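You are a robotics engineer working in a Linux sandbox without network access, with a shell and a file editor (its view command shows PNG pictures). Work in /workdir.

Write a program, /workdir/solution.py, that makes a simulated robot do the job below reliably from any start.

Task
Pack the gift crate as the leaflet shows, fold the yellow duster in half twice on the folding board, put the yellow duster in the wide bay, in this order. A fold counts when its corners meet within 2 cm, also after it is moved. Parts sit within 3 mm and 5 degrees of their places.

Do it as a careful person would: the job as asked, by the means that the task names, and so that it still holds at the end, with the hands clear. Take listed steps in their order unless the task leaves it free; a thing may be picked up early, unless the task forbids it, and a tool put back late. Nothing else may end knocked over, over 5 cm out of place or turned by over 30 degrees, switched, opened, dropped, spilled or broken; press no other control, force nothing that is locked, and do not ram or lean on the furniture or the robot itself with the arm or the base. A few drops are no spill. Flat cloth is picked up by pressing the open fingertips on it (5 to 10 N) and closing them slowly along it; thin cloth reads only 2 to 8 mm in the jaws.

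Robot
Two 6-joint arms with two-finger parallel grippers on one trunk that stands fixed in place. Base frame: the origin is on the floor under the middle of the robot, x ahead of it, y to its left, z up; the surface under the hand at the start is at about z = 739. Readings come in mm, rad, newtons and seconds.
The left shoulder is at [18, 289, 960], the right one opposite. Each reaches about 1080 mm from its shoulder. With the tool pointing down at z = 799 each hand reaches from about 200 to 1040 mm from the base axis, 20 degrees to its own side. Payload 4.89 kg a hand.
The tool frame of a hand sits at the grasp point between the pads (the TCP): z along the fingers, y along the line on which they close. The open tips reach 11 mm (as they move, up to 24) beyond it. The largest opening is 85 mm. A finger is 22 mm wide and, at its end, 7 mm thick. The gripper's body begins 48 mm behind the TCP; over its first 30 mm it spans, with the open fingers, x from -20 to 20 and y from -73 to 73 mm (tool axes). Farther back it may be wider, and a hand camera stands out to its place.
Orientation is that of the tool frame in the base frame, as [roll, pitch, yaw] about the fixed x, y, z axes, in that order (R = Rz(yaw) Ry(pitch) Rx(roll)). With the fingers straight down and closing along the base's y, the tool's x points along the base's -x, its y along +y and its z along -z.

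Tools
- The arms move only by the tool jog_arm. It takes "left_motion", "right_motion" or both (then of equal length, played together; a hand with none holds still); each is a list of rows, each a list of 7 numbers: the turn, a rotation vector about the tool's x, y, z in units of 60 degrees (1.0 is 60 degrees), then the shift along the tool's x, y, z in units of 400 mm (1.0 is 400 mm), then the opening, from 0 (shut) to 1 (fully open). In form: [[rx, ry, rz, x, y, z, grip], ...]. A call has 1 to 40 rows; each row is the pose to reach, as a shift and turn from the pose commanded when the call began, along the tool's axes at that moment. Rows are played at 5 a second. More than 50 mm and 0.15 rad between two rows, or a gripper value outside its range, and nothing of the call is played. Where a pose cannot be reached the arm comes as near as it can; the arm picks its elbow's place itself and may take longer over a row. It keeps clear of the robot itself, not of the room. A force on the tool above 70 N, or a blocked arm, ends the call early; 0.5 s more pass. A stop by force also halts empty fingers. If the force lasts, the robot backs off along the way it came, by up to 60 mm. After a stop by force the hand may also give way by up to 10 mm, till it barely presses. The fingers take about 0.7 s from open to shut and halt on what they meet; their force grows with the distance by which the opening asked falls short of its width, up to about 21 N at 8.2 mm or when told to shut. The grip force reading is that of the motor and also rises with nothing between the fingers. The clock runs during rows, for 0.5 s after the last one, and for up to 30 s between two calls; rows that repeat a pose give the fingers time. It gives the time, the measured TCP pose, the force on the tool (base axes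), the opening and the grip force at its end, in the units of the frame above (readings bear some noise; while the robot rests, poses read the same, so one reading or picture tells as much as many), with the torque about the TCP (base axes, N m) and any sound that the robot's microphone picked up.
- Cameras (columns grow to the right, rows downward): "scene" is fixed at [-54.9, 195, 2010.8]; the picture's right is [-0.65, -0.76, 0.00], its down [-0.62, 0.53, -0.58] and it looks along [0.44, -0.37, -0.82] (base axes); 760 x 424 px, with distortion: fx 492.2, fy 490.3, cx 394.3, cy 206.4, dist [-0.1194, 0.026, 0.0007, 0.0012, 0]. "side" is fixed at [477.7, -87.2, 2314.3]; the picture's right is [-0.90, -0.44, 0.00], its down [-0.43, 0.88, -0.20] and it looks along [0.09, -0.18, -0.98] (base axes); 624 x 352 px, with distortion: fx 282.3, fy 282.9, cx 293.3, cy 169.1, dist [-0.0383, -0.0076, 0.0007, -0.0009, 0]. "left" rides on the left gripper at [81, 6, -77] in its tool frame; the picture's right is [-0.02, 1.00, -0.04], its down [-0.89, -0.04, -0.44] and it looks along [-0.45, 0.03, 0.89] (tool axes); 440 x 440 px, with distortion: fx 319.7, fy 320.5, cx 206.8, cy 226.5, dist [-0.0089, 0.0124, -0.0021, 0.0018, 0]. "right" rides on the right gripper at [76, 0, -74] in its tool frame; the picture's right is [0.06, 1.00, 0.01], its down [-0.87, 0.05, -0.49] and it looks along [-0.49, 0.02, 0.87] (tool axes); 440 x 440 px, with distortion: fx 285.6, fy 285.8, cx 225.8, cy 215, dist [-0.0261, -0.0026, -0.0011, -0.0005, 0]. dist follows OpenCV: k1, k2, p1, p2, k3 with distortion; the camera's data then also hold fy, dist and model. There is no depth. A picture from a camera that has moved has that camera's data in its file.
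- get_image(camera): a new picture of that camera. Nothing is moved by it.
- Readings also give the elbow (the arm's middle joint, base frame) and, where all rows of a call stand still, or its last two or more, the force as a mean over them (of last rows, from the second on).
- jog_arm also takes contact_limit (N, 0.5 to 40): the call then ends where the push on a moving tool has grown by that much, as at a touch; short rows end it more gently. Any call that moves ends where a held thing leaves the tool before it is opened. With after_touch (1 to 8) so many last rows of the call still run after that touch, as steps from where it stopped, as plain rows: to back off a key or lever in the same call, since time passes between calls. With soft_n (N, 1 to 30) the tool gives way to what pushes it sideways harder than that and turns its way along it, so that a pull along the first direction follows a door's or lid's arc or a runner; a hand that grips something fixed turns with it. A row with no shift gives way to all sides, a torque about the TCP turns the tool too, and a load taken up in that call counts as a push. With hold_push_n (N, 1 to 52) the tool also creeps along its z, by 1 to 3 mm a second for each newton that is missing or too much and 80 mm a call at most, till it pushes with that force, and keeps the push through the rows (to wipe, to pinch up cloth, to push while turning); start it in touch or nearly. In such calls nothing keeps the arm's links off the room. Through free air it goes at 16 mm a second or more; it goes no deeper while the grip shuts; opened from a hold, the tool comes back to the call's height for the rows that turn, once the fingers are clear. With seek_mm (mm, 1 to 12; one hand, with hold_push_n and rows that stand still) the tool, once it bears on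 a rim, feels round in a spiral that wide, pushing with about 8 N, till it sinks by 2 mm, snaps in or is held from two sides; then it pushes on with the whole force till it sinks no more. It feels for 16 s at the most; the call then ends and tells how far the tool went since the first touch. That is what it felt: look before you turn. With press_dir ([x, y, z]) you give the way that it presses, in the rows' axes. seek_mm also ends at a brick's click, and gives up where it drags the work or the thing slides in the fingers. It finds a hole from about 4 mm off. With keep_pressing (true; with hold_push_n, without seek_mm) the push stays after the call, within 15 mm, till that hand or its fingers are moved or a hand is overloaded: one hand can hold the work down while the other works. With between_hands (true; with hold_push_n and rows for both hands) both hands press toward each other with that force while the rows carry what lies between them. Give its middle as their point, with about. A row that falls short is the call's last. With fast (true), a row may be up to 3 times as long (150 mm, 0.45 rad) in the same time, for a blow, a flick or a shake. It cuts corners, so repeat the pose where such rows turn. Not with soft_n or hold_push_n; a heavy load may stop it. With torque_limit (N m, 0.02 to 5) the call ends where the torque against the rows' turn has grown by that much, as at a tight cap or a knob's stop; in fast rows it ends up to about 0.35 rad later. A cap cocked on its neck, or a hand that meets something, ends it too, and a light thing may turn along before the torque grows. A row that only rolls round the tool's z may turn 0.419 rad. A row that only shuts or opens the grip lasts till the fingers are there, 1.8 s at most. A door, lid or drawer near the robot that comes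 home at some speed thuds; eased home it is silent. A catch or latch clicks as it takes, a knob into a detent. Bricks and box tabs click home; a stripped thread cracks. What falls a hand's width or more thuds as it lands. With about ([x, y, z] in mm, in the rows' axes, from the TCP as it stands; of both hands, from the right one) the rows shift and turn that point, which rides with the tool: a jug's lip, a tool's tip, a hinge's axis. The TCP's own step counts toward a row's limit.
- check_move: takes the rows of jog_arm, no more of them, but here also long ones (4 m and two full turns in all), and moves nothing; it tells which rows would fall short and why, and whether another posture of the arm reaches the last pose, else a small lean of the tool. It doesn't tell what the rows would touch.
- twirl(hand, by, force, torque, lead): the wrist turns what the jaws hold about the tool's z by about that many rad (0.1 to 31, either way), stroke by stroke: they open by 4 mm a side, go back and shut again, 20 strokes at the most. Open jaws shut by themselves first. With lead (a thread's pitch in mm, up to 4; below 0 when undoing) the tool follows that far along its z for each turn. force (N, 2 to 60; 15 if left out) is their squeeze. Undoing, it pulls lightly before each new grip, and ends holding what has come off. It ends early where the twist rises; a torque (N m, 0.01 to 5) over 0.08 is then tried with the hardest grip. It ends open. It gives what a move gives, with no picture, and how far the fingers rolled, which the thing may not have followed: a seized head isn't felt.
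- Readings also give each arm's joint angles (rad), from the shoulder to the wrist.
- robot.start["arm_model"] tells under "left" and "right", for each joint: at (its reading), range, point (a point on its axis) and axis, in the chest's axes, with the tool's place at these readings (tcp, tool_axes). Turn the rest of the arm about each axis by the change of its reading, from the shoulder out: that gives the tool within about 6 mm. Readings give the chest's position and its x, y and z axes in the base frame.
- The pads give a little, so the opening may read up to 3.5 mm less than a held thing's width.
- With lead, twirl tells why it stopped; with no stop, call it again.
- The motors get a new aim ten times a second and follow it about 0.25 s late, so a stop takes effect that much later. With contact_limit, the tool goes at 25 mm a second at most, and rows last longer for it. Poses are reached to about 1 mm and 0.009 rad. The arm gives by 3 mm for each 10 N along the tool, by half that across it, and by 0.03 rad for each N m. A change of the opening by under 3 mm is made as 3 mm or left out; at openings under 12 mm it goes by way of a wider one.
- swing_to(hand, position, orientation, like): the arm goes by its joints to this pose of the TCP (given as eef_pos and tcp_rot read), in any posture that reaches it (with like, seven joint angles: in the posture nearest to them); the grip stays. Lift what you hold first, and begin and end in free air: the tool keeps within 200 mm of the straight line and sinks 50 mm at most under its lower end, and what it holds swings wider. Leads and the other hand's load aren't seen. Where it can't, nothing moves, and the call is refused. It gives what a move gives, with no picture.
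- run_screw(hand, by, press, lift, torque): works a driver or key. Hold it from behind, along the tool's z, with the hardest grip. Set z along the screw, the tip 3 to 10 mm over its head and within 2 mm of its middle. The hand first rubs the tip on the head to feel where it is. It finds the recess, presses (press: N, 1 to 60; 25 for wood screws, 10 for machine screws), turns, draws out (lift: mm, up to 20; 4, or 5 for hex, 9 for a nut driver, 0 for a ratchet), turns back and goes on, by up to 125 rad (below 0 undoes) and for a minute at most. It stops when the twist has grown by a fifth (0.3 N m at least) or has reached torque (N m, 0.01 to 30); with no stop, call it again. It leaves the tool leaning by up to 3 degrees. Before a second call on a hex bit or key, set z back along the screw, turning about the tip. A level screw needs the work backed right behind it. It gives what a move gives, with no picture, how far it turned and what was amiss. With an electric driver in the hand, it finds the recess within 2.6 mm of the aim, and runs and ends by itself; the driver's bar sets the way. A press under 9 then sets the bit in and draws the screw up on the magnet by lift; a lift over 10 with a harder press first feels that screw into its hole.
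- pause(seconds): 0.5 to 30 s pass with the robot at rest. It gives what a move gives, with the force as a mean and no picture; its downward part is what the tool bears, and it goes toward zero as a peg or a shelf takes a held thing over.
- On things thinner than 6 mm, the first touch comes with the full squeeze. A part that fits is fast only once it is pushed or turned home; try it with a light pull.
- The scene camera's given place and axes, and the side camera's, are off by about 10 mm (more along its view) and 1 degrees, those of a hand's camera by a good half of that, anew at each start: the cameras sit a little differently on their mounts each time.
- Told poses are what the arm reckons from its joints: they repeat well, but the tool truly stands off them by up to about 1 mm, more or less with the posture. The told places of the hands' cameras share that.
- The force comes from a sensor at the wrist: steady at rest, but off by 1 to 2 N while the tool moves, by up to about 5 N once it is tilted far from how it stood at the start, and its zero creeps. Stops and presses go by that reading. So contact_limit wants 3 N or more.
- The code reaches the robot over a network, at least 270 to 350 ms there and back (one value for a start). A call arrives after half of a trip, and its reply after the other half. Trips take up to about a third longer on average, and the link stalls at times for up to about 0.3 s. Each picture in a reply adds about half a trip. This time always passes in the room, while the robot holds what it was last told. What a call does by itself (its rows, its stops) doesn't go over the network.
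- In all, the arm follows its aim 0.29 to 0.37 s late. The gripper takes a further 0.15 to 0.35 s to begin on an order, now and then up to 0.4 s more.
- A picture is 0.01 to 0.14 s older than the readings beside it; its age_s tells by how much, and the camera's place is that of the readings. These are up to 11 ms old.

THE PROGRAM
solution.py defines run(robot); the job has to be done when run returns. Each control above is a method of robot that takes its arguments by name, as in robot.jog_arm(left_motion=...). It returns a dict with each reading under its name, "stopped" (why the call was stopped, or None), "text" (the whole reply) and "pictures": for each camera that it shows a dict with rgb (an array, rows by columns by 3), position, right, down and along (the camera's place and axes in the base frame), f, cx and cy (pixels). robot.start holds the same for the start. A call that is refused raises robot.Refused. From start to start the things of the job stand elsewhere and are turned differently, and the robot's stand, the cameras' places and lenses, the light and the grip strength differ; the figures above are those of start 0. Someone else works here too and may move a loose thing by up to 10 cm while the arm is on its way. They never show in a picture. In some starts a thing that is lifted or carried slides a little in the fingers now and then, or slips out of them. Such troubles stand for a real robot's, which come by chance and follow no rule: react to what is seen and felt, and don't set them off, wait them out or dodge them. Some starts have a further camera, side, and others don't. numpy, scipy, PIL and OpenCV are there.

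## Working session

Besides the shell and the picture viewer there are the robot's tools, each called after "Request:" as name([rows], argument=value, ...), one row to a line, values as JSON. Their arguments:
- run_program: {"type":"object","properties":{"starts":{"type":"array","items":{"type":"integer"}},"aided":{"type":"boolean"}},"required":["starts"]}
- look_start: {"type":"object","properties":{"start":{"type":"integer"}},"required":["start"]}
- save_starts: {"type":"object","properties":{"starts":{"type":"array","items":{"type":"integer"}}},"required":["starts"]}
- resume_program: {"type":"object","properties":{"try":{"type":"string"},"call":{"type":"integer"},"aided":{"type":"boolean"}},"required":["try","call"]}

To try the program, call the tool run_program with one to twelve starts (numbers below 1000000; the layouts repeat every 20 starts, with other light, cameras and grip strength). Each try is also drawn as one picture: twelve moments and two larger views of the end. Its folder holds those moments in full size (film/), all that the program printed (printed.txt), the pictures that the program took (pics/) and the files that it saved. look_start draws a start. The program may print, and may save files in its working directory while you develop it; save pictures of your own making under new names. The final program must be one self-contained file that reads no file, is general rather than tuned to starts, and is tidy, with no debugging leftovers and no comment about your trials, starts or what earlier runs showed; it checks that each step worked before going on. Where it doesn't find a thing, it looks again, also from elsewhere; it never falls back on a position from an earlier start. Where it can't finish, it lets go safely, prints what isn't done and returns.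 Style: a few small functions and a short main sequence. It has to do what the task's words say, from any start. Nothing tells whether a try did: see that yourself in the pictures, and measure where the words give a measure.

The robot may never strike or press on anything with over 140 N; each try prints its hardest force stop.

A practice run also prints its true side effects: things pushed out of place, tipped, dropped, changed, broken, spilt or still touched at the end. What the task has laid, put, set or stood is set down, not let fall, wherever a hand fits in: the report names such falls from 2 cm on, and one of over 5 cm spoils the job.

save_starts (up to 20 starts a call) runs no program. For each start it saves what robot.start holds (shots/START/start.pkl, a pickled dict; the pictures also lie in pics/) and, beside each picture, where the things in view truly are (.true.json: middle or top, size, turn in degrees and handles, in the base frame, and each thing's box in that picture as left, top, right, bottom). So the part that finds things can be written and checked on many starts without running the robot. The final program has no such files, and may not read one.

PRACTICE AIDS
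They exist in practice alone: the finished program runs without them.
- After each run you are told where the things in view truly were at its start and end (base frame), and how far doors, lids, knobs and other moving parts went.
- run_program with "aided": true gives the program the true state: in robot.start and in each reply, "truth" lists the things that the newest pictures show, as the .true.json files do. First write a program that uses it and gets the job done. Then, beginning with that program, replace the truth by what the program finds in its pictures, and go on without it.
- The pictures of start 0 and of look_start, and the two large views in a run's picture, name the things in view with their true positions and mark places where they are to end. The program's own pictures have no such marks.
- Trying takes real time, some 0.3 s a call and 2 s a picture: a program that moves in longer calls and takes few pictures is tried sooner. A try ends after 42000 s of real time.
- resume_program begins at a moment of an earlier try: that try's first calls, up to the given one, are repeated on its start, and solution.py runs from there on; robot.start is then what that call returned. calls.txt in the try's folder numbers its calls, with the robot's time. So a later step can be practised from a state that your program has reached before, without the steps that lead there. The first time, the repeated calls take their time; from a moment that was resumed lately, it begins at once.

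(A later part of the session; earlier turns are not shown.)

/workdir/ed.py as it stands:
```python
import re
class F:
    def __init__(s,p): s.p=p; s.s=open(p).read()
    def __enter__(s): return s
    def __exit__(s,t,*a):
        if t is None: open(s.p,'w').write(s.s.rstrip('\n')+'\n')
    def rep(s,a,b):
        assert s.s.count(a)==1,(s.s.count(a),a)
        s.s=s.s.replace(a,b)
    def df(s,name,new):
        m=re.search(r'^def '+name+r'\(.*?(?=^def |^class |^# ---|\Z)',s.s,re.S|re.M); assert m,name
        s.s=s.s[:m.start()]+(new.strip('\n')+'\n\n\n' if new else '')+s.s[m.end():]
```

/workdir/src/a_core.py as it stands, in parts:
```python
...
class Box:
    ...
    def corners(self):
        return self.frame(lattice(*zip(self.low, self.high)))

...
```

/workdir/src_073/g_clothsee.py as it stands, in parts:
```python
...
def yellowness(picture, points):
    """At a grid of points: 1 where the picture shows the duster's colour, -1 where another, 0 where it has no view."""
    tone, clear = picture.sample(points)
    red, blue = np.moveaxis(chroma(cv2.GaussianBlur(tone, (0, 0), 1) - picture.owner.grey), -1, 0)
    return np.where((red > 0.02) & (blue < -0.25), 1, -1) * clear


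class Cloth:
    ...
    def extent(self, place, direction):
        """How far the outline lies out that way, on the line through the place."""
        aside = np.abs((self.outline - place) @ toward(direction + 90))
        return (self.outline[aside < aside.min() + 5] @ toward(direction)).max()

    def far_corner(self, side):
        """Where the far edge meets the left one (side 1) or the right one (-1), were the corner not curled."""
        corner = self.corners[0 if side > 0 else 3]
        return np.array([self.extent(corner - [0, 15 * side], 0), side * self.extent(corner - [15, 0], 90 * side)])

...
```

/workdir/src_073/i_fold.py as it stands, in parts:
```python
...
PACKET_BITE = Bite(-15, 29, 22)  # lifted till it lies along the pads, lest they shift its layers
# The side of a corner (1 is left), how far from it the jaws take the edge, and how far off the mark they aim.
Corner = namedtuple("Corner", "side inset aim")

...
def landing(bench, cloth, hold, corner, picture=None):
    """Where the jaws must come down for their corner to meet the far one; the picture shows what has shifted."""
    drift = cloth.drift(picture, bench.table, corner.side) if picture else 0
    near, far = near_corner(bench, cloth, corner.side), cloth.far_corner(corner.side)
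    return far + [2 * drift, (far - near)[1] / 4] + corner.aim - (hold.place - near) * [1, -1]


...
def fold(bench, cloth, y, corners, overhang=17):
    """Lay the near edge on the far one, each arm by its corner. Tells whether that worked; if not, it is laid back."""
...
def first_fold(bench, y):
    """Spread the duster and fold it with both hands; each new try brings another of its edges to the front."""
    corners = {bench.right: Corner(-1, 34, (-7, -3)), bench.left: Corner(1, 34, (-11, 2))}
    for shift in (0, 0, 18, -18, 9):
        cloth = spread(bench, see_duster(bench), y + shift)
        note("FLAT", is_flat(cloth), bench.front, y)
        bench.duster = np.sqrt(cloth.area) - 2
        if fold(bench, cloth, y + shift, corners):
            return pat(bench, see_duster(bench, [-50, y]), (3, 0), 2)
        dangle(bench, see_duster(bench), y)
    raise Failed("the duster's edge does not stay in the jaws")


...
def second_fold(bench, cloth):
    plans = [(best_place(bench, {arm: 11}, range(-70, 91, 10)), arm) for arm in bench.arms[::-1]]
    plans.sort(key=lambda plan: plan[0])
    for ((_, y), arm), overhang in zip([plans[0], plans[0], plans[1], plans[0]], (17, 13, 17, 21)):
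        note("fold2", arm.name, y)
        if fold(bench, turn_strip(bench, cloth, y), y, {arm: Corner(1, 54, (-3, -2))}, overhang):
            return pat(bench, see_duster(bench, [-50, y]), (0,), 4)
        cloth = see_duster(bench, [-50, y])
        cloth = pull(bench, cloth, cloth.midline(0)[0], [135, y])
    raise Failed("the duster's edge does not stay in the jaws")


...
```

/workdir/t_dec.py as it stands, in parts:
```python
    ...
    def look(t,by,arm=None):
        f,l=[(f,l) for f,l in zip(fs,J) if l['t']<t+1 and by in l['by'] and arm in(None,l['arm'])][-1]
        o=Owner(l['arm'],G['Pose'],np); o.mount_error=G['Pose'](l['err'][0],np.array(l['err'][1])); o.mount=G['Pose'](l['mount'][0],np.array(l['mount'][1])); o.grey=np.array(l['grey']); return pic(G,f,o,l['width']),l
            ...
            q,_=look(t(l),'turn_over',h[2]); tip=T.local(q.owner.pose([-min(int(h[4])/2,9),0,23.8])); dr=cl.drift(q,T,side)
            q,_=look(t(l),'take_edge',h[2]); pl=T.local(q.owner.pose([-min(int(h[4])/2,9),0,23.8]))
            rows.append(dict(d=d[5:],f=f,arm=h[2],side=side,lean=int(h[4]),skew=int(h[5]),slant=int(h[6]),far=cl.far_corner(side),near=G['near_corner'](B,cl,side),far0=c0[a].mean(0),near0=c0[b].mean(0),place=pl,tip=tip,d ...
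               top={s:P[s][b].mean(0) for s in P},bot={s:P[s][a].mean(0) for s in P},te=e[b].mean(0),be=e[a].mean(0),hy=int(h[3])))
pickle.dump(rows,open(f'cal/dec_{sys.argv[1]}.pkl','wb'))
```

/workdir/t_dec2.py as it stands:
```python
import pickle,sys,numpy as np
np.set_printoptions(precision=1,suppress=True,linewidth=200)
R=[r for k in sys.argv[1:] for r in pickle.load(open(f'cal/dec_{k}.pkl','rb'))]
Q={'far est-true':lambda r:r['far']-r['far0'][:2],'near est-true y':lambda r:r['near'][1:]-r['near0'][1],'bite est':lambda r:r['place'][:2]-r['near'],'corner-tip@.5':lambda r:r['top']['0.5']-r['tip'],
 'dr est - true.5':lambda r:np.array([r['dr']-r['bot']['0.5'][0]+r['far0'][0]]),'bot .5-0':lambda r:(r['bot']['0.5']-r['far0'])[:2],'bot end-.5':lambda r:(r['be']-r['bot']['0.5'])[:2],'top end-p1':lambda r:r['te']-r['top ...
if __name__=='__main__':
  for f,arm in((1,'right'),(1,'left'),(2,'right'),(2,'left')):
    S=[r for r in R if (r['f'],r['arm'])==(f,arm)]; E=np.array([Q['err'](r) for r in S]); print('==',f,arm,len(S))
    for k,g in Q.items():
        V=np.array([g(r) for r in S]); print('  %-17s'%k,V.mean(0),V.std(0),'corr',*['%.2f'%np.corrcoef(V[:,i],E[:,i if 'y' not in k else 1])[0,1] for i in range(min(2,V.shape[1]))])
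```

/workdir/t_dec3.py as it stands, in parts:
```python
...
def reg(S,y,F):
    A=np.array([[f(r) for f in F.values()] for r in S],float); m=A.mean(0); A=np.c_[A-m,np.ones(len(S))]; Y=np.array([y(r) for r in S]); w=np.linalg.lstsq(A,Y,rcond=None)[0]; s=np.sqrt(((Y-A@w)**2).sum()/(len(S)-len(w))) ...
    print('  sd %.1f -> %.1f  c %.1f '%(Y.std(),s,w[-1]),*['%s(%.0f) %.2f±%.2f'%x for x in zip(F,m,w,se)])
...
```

View /workdir/v/a.png

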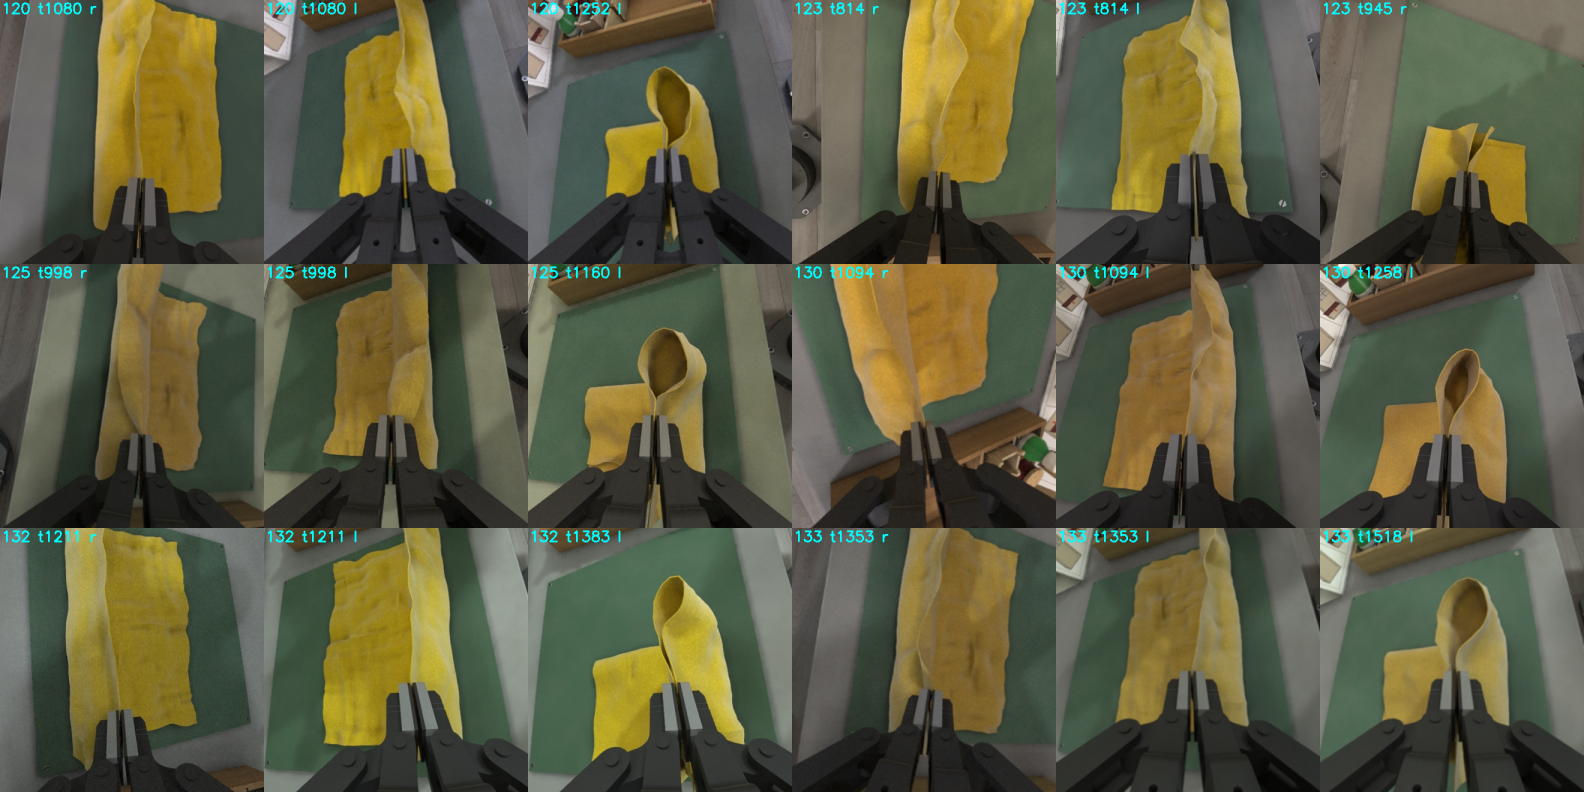

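```bash
cd /workdir && python3 - <<'E'
from ed import F
with F('t_dec.py') as f:
    f.rep("""            q,_=look(t(l),'take_edge'""","""            grid=G['sheet'](np.arange(-75,76),np.arange(-130,131),7)+[*cl.far_corner(side).round(),0]
            Y=[G['yellowness'](x,T(grid)).astype('i1') for x in [p,q]+[look(t(l),'turn_over',{'left':'right','right':'left'}[h[2]])[0]]*(f==1)]
            q,_=look(t(l),'take_edge'""")
    f.rep("hy=int(h[3]))","hy=int(h[3]),Y=Y,outline=cl.outline,corner=cl.corners[0 if side>0 else 3],ncorner=cl.corners[1 if side>0 else 2])")
E
export OMP_NUM_THREADS=1; (python3 t_dec.py 072 & python3 t_dec.py 073; wait; python3 t_dec.py 076)
cat > t_dec4.py <<'E'
from t_dec3 import *
import cv2
def shift(r,back,inn,w2):
    old,*new=[y[:,::r['side']].astype('f') for y in r['Y']]; n=new[0]+(w2*new[1] if len(new)>1 else 0); M=20
    t=old[75-back:75+20,130-inn:130+20]; s=cv2.matchTemplate(n[75-back-M:75+20+M,130-inn-M:130+20+M],t,cv2.TM_CCORR)
    g=np.indices(s.shape)-M; s=s-.5*(g**2).sum(0); k=np.unravel_index(s.argmax(),s.shape); return (np.array(k)-M)*[1,r['side']]
for nm,S in (('1R',[r for r in R if (r['f'],r['arm'])==(1,'right')]),('1L',[r for r in R if (r['f'],r['arm'])==(1,'left')]),('2',[r for r in R if r['f']==2])):
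    print(nm); st=lambda f:(np.mean([f(r) for r in S],0),np.std([f(r) for r in S],0))
    print('  tip-true',*st(lambda r:r['corner']-r['far0'][:2]),' ext-true',*st(lambda r:r['far']-r['far0'][:2]),'mix',st(lambda r:(r['far']+r['corner'])/2-r['far0'][:2])[1],'ntip',*st(lambda r:r['ncorner']-r['near0'][:2]))
    print('  old',*st(lambda r:r['far']+[r['dr'],0]-r['bot']['0.5'][:2]))
    for a in ((35,40,0),(35,40,.3),(35,70,0),(35,70,.3),(35,100,.3)): print('  ',a,*st(lambda r:shift(r,*a)-(r['bot']['0.5']-r['far0'])[:2]),'abs',st(lambda r:shift(r,*a)+r['corner']-r['bot']['0.5'][:2])[1])
    for r in S: r['s']=shift(r,35,70,.3)
    reg(S,ex,dict(bite=lambda r:r['place'][0]-r['near'][0],dr=lambda r:r['dr'],s=lambda r:r['s'][0],tip=lambda r:r['corner'][0]-r['far'][0],nx=lambda r:r['ncorner'][0]-r['front']))
    reg(S,ey,dict(dy=lambda r:r['far'][1]-r['near'][1],s=lambda r:r['s'][1],tip=lambda r:r['corner'][1]-r['far'][1],ntip=lambda r:r['ncorner'][1]-r['near'][1],new=lambda r:r['d'][:3]>='076'))
E
python3 t_dec4.py 072 073 076 2>&1 | grep -v Warn
```

```text
1R
  tip-true [-1.2  0.9] [2.8 1.6]  ext-true [ 3.6 -2.2] [3.7 2. ] mix [3.2 1.6] ntip [ 3.4 -2. ] [3.9 3.8]
  old [ 7.9 -1. ] [2.7 2.4]
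   (35, 40, 0) [3.3 3.6] [2.2 7.6] abs [3.7 7.8]
   (35, 40, 0.3) [3.4 3.3] [2.2 7.7] abs [3.7 7.9]
   (35, 70, 0) [3.  3.8] [1.9 7.5] abs [3.3 7.6]
   (35, 70, 0.3) [2.9 3.2] [2.  7.6] abs [3.3 7.8]
   (35, 100, 0.3) [2.4 2.9] [1.9 7.7] abs [3.5 7.8]
  sd 8.0 -> 6.9  c 0.7  bite(12) -1.53±0.50 dr(4) 0.79±0.47 s(3) -0.54±0.76 tip(-5) 0.67±0.63 nx(-9) -0.30±0.26
  sd 4.9 -> 4.7  c 4.6  dy(-1) -0.27±0.12 s(2) 0.02±0.12 tip(3) 1.49±0.65 ntip(4) 0.13±0.29 new(0) -2.36±1.89
1L
  tip-true [1.6 1.1] [2.  2.1]  ext-true [4.3 3.8] [2.2 3.3] mix [1.9 2.5] ntip [ 1.3 -3.6] [4.1 2.8]
  old [8.  3.6] [2.3 4.5]
   (35, 40, 0) [  3.7 -16.5] [2.3 7. ] abs [2.4 7.8]
   (35, 40, 0.3) [  3.8 -16.4] [2.4 7.1] abs [2.3 7.9]
   (35, 70, 0) [  3.  -16.4] [1.7 7. ] abs [2.1 7.8]
   (35, 70, 0.3) [  3.1 -15.8] [1.6 7.6] abs [2.  8.3]
   (35, 100, 0.3) [  2.7 -16.1] [1.7 7.5] abs [2.2 8.3]
  sd 4.9 -> 4.9  c 0.2  bite(11) 0.14±0.42 dr(2) 1.05±0.50 s(2) -1.04±0.55 tip(-3) -0.43±0.57 nx(-13) 0.12±0.22
  sd 5.9 -> 4.7  c 2.7  dy(-3) -0.02±0.12 s(-16) 0.29±0.16 tip(-3) -1.37±0.45 ntip(-5) -0.18±0.28 new(0) -1.15±1.99
2
  tip-true [-0.5  1.2] [3.3 3.3]  ext-true [3.5 4.1] [1.7 2.4] mix [2.1 2.7] ntip [ 0.3 -2.7] [3.7 2.1]
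  old [5.6 3.7] [2.2 2.4]
   (35, 40, 0) [ 1.4 -9.6] [2.1 9.9] abs [ 3.4 11.2]
   (35, 40, 0.3) [ 1.4 -9.6] [2.1 9.9] abs [ 3.4 11.2]
   (35, 70, 0) [  2.1 -12. ] [2.3 9.6] abs [ 4.  10.9]
   (35, 70, 0.3) [  2.1 -12. ] [2.3 9.6] abs [ 4.  10.9]
   (35, 100, 0.3) [  3.5 -11.6] [2.9 9.8] abs [ 4.7 11.1]
  sd 5.9 -> 4.3  c 4.0  bite(12) -1.49±0.64 dr(0) 1.43±0.62 s(0) -0.89±0.63 tip(-4) 0.40±0.28 nx(-19) -0.32±0.20
  sd 3.9 -> 3.4  c 2.4  dy(0) 0.34±0.15 s(-12) -0.03±0.06 tip(-3) 0.13±0.37 ntip(-5) 0.63±0.24 new(0) -1.30±1.35
```

```bash
cd /workdir && python3 - <<'E'
from ed import F
with F('t_dec4.py') as f:
    f.rep("t=old[75-back:75+20,130-inn:130+20]; s=cv2.matchTemplate(n[","t=n[75-back:75+20,130-inn:130+20]; s=cv2.matchTemplate(old[")
    f.rep("return (np.array(k)-M)","return (M-np.array(k))")
    f.rep("((35,40,0),(35,40,.3),(35,70,0),(35,70,.3),(35,100,.3))","((35,70,0),(35,70,.3),(50,70,0),(50,70,.3))")
    f.rep("shift(r,35,70,.3)","shift(r,50,70,0)")
E
python3 t_dec4.py 072 073 076 2>&1 | grep -vE "Warn|tip-true|old"
```

```text
1R
   (35, 70, 0) [ 3.2 -0.6] [3.3 1.9] abs [2.6 2.3]
   (35, 70, 0.3) [ 3.1 -1.8] [3.2 3.3] abs [2.7 3.9]
   (50, 70, 0) [ 3.1 -1.1] [2.8 2. ] abs [2.6 2.4]
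   (50, 70, 0.3) [ 3.1 -2.6] [3.2 3.5] abs [2.7 4. ]
  sd 8.0 -> 6.7  c 0.7  bite(12) -1.57±0.48 dr(4) 1.82±0.85 s(3) -1.64±1.01 tip(-5) 0.82±0.58 nx(-9) -0.29±0.25
  sd 4.9 -> 4.6  c 4.6  dy(-1) -0.27±0.11 s(-2) -0.43±0.29 tip(3) 1.17±0.67 ntip(4) 0.21±0.26 new(0) -2.19±1.83
1L
   (35, 70, 0) [ 3.3 -0.6] [1.9 4.2] abs [2.4 4.1]
   (35, 70, 0.3) [3.3 2.1] [1.8 4.5] abs [2.4 5.2]
   (50, 70, 0) [ 3.3 -0.6] [1.9 4.2] abs [2.4 4.1]
   (50, 70, 0.3) [3.2 1.7] [1.8 3.8] abs [2.3 4.6]
  sd 4.9 -> 4.8  c 0.2  bite(11) -0.06±0.40 dr(2) 2.19±0.96 s(2) -2.16±1.00 tip(-3) -0.37±0.55 nx(-13) 0.11±0.21
  sd 5.9 -> 5.0  c 2.7  dy(-3) -0.08±0.12 s(-0) 0.10±0.23 tip(-3) -1.80±0.44 ntip(-5) -0.21±0.30 new(0) -1.66±2.09
2
   (35, 70, 0) [1.8 0.1] [1.8 2.2] abs [3.5 4.4]
   (35, 70, 0.3) [1.8 0.1] [1.8 2.2] abs [3.5 4.4]
   (50, 70, 0) [1.8 0.2] [1.7 2.2] abs [3.4 4.4]
   (50, 70, 0.3) [1.8 0.2] [1.7 2.2] abs [3.4 4.4]
  sd 5.9 -> 4.4  c 4.0  bite(12) -2.05±0.50 dr(0) 1.35±0.72 s(-0) -0.93±0.86 tip(-4) 0.39±0.28 nx(-19) -0.31±0.20
  sd 3.9 -> 3.4  c 2.4  dy(0) 0.35±0.15 s(1) -0.17±0.25 tip(-3) 0.16±0.38 ntip(-5) 0.62±0.24 new(0) -1.18±1.35
```

```bash
cd /workdir && cat > t_dec5.py <<'E'
from t_dec3 import *
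def used(r):
    new=r['d'][:3]>='076'; aim={(1,-1):[(-7,0),(-7,-3)],(1,1):[(-12,4),(-11,2)],(2,1):[(-1,0),(-3,-2)]}[r['f'],r['side']][new]
    return r['far']+[2*r['dr'],(r['far']-r['near'])[1]/4*new]+aim-(r['place'][:2]-r['near'])*[1,-1]
G=(('1R',[r for r in R if (r['f'],r['arm'])==(1,'right')]),('1L',[r for r in R if (r['f'],r['arm'])==(1,'left')]),('2',[r for r in R if r['f']==2]))
for nm,S in G:
    print(nm); ov=lambda r:r['front']-r['near'][0]
    ideal=lambda r:used(r)-Q['err'](r)[:2]
    reg(S,lambda r:ideal(r)[0]-r['far'][0],dict(dr=lambda r:r['dr'],lo=lambda r:min(ov(r),17),hi=lambda r:max(ov(r),17),tip=lambda r:r['corner'][0]-r['far'][0]))
    reg(S,lambda r:ideal(r)[0]-r['far'][0],dict(dr=lambda r:r['dr'],ab=lambda r:abs(ov(r)-17)))
    reg(S,lambda r:ideal(r)[0]-r['far'][0]-1.3*r['dr']-.5*abs(ov(r)-17),{})
    for a,b in((0,0),(.5,.5),(1,0),(1,1)):
        dy=lambda r:a*r['corner'][1]+(1-a)*r['far'][1]-b*r['ncorner'][1]-(1-b)*r['near'][1]
        print((a,b),end=''); reg(S,lambda r:ideal(r)[1]-r['place'][1],dict(dy=dy))
print('drift end-.5 vs overshoot')
for nm,S in G: reg(S,lambda r:(r['be']-r['bot']['0.5'])[0],dict(o=lambda r:used(r)[0]-r['bot']['0.5'][0])); reg(S,ex,dict(o=lambda r:used(r)[0]-r['bot']['0.5'][0]))
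E
python3 t_dec5.py 072 073 076 2>&1
```

```text
1R
  sd 9.2 -> 6.9  c -10.8  dr(4) 1.20±0.37 lo(16) -0.03±0.73 hi(20) 0.73±0.42 tip(-5) -0.78±0.58
  sd 9.2 -> 6.9  c -10.8  dr(4) 1.16±0.37 ab(4) 0.63±0.42
  sd 6.6 -> 6.7  c -18.5 
(0, 0)  sd 11.4 -> 4.9  c -6.8  dy(-1) 1.30±0.11
(0.5, 0.5)  sd 11.4 -> 5.6  c -6.8  dy(-1) 1.26±0.12
(1, 0)  sd 11.4 -> 5.7  c -6.8  dy(2) 1.18±0.12
(1, 1)  sd 11.4 -> 6.8  c -6.8  dy(-2) 1.13±0.14
1L
  sd 9.7 -> 5.3  c -18.0  dr(2) 1.84±0.20 lo(15) -0.57±0.43 hi(18) -0.80±0.39 tip(-3) 0.13±0.57
  sd 9.7 -> 5.9  c -18.0  dr(2) 1.72±0.22 ab(3) -0.20±0.38
  sd 6.3 -> 6.4  c -22.7 
(0, 0)  sd 11.0 -> 6.0  c -2.5  dy(-3) 1.22±0.13
(0.5, 0.5)  sd 11.0 -> 5.8  c -2.5  dy(-1) 1.17±0.12
(1, 0)  sd 11.0 -> 4.9  c -2.5  dy(-5) 1.21±0.10
(1, 1)  sd 11.0 -> 6.2  c -2.5  dy(-0) 1.03±0.12
2
  sd 6.1 -> 4.9  c -17.2  dr(0) 1.27±0.27 lo(16) 0.35±0.91 hi(19) 0.25±0.49 tip(-4) -0.32±0.32
  sd 6.1 -> 4.8  c -17.2  dr(0) 1.16±0.25 ab(2) 0.20±0.48
  sd 4.7 -> 4.7  c -18.7 
(0, 0)  sd 4.4 -> 3.5  c -2.8  dy(0) 0.69±0.14
(0.5, 0.5)  sd 4.4 -> 3.2  c -2.8  dy(1) 0.76±0.14
(1, 0)  sd 4.4 -> 3.7  c -2.8  dy(-3) 0.64±0.15
(1, 1)  sd 4.4 -> 3.4  c -2.8  dy(2) 0.63±0.13
drift end-.5 vs overshoot
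  sd 7.2 -> 7.3  c 7.7  o(-7) 0.20±0.22
  sd 8.0 -> 6.8  c 0.7  o(-7) 0.80±0.20
  sd 4.0 -> 3.4  c 3.0  o(-12) 0.42±0.11
  sd 4.9 -> 4.8  c 0.2  o(-12) 0.27±0.15
  sd 3.5 -> 3.5  c 5.4  o(-8) 0.15±0.11
  sd 5.9 -> 4.6  c 4.0  o(-8) 0.72±0.15
```

```bash
cd /workdir && python3 - <<'E'
from ed import F
with F('src/g_clothsee.py') as f:
    f.rep("(red > 0.02) & (blue < -0.25)","(red - 0.3 * blue > 0.13) & (blue < -0.25)")
    f.rep('''        """Where the far edge meets the left one (side 1) or the right one (-1), were the corner not curled."""
        corner = self.corners[0 if side > 0 else 3]
        return np.array([self.extent(corner - [0, 15 * side], 0), side * self.extent(corner - [15, 0], 90 * side)])''','''        """Where the far edge meets the left one (side 1) or the right one (-1); the tip itself may be curled."""
        tip = self.corners[0 if side > 0 else 3]
        flank = side * self.extent(tip - [15, 0], 90 * side)
        return np.array([self.extent(tip - [0, 15 * side], 0), (tip[1] + flank) / 2])''')
with F('src/i_fold.py') as f:
    f.rep('''# The side of a corner (1 is left), how far from it the jaws take the edge, and how far off the mark they aim.
Corner = namedtuple("Corner", "side inset aim")''','''# The side of a corner (1 is left), how far from it the jaws take the edge, how far off the mark they aim,
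# and how far they go sideways to shift it by a millimetre.
Corner = namedtuple("Corner", "side inset aim gearing")
RIGHT_CORNER, LEFT_CORNER = Corner(-1, 34, (-17.5, -7), 1.25), Corner(1, 34, (-21.5, 2.5), 1.25)
DOUBLED_CORNER = Corner(1, 54, (-17, -2), 0.7)''')
    f.rep("    return far + [2 * drift, (far - near)[1] / 4] + corner.aim - (hold.place - near) * [1, -1]","    return np.add([far[0] + 1.5 * drift, hold.place[1] + corner.gearing * (far - near)[1]], corner.aim)")
    f.rep("    corners = {bench.right: Corner(-1, 34, (-7, -3)), bench.left: Corner(1, 34, (-11, 2))}\n","")
    f.rep("fold(bench, cloth, y + shift, corners)","fold(bench, cloth, y + shift, {bench.right: RIGHT_CORNER, bench.left: LEFT_CORNER})")
    f.rep("{arm: Corner(1, 54, (-3, -2))}","{arm: DOUBLED_CORNER}")
E
grep -n "PACKET_BITE =" runs/072_start34/solution.py; cat > t_t73.py <<'E'
import glob,numpy as np,collections
D=collections.defaultdict(list)
for d in sorted(glob.glob('runs/073_*')):
    for k,l in enumerate(x for x in open(d+'/notes.txt') if ' TRIAL ' in x):
        v,lean,skew,sl,f,w,C=eval(l.split('TRIAL')[1]); C=np.array(C); r=C-C.mean(1,keepdims=True); ch=r-r[0]
        D[v].append('%s.%d s%d>%d w%.1f mv%+d sh%d/%d'%(d.split('start')[1],k,sl,f,w,(C[2]-C[0])[:,0].mean(),np.ptp(ch[2,:,0]),np.ptp(ch[3,:,0])))
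for v in D: print(v,' | '.join(D[v]))
E
python3 t_t73.py
```

```text
1443:PACKET_BITE = Bite(-14, 26, 22)  # lifted till it lies along the pads, lest they shift its layers
deep 103.0 s40>40 w2.0 mv-1 sh2/11 | 52.0 s40>40 w3.1 mv+11 sh1/0 | 52.6 s40>40 w2.8 mv+9 sh9/20 | 56.2 s48>48 w2.9 mv+0 sh0/3 | 65.2 s40>40 w2.4 mv-1 sh1/3 | 69.2 s40>40 w2.8 mv+0 sh1/4 | 70.0 s40>40 w2.4 mv+4 sh12/4 | 82.0 s36>36 w2.4 mv+2 sh0/9
shallow 51.0 s48>60 w3.1 mv+0 sh0/1 | 52.2 s40>50 w10.1 mv+0 sh1/1 | 54.0 s48>56 w2.6 mv+1 sh1/2 | 56.4 s48>58 w2.5 mv-1 sh0/6 | 68.0 s40>50 w2.7 mv+0 sh0/2 | 82.2 s40>46 w2.4 mv+1 sh0/8
fulcflat 52.1 s40>46 w2.8 mv-2 sh5/6 | 56.3 s48>54 w2.9 mv+1 sh3/9 | 65.3 s40>44 w4.5 mv-13 sh14/16 | 69.3 s40>44 w3.2 mv-7 sh16/10 | 82.1 s36>42 w13.6 mv+0 sh2/4
fulchigh 52.3 s40>48 w2.5 mv+1 sh2/3 | 54.1 s48>52 w9.9 mv+1 sh2/3 | 68.1 s40>48 w4.2 mv+2 sh1/6
deepflat 52.4 s40>56 w1.1 mv+6 sh4/3 | 54.2 s48>58 w2.3 mv+1 sh1/2 | 56.0 s48>60 w5.0 mv+10 sh0/4 | 58.0 s40>52 w2.9 mv+0 sh1/2 | 64.0 s40>54 w2.7 mv+1 sh1/2 | 65.0 s40>52 w2.4 mv+1 sh3/3 | 69.0 s40>56 w2.8 mv+15 sh0/1
fulc 52.5 s40>40 w2.8 mv-1 sh10/14 | 56.1 s48>48 w3.2 mv+1 sh9/14 | 64.1 s40>40 w0.0 mv+0 sh1/1 | 65.1 s40>40 w3.5 mv-1 sh11/6 | 69.1 s40>40 w3.2 mv+0 sh18/12
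```

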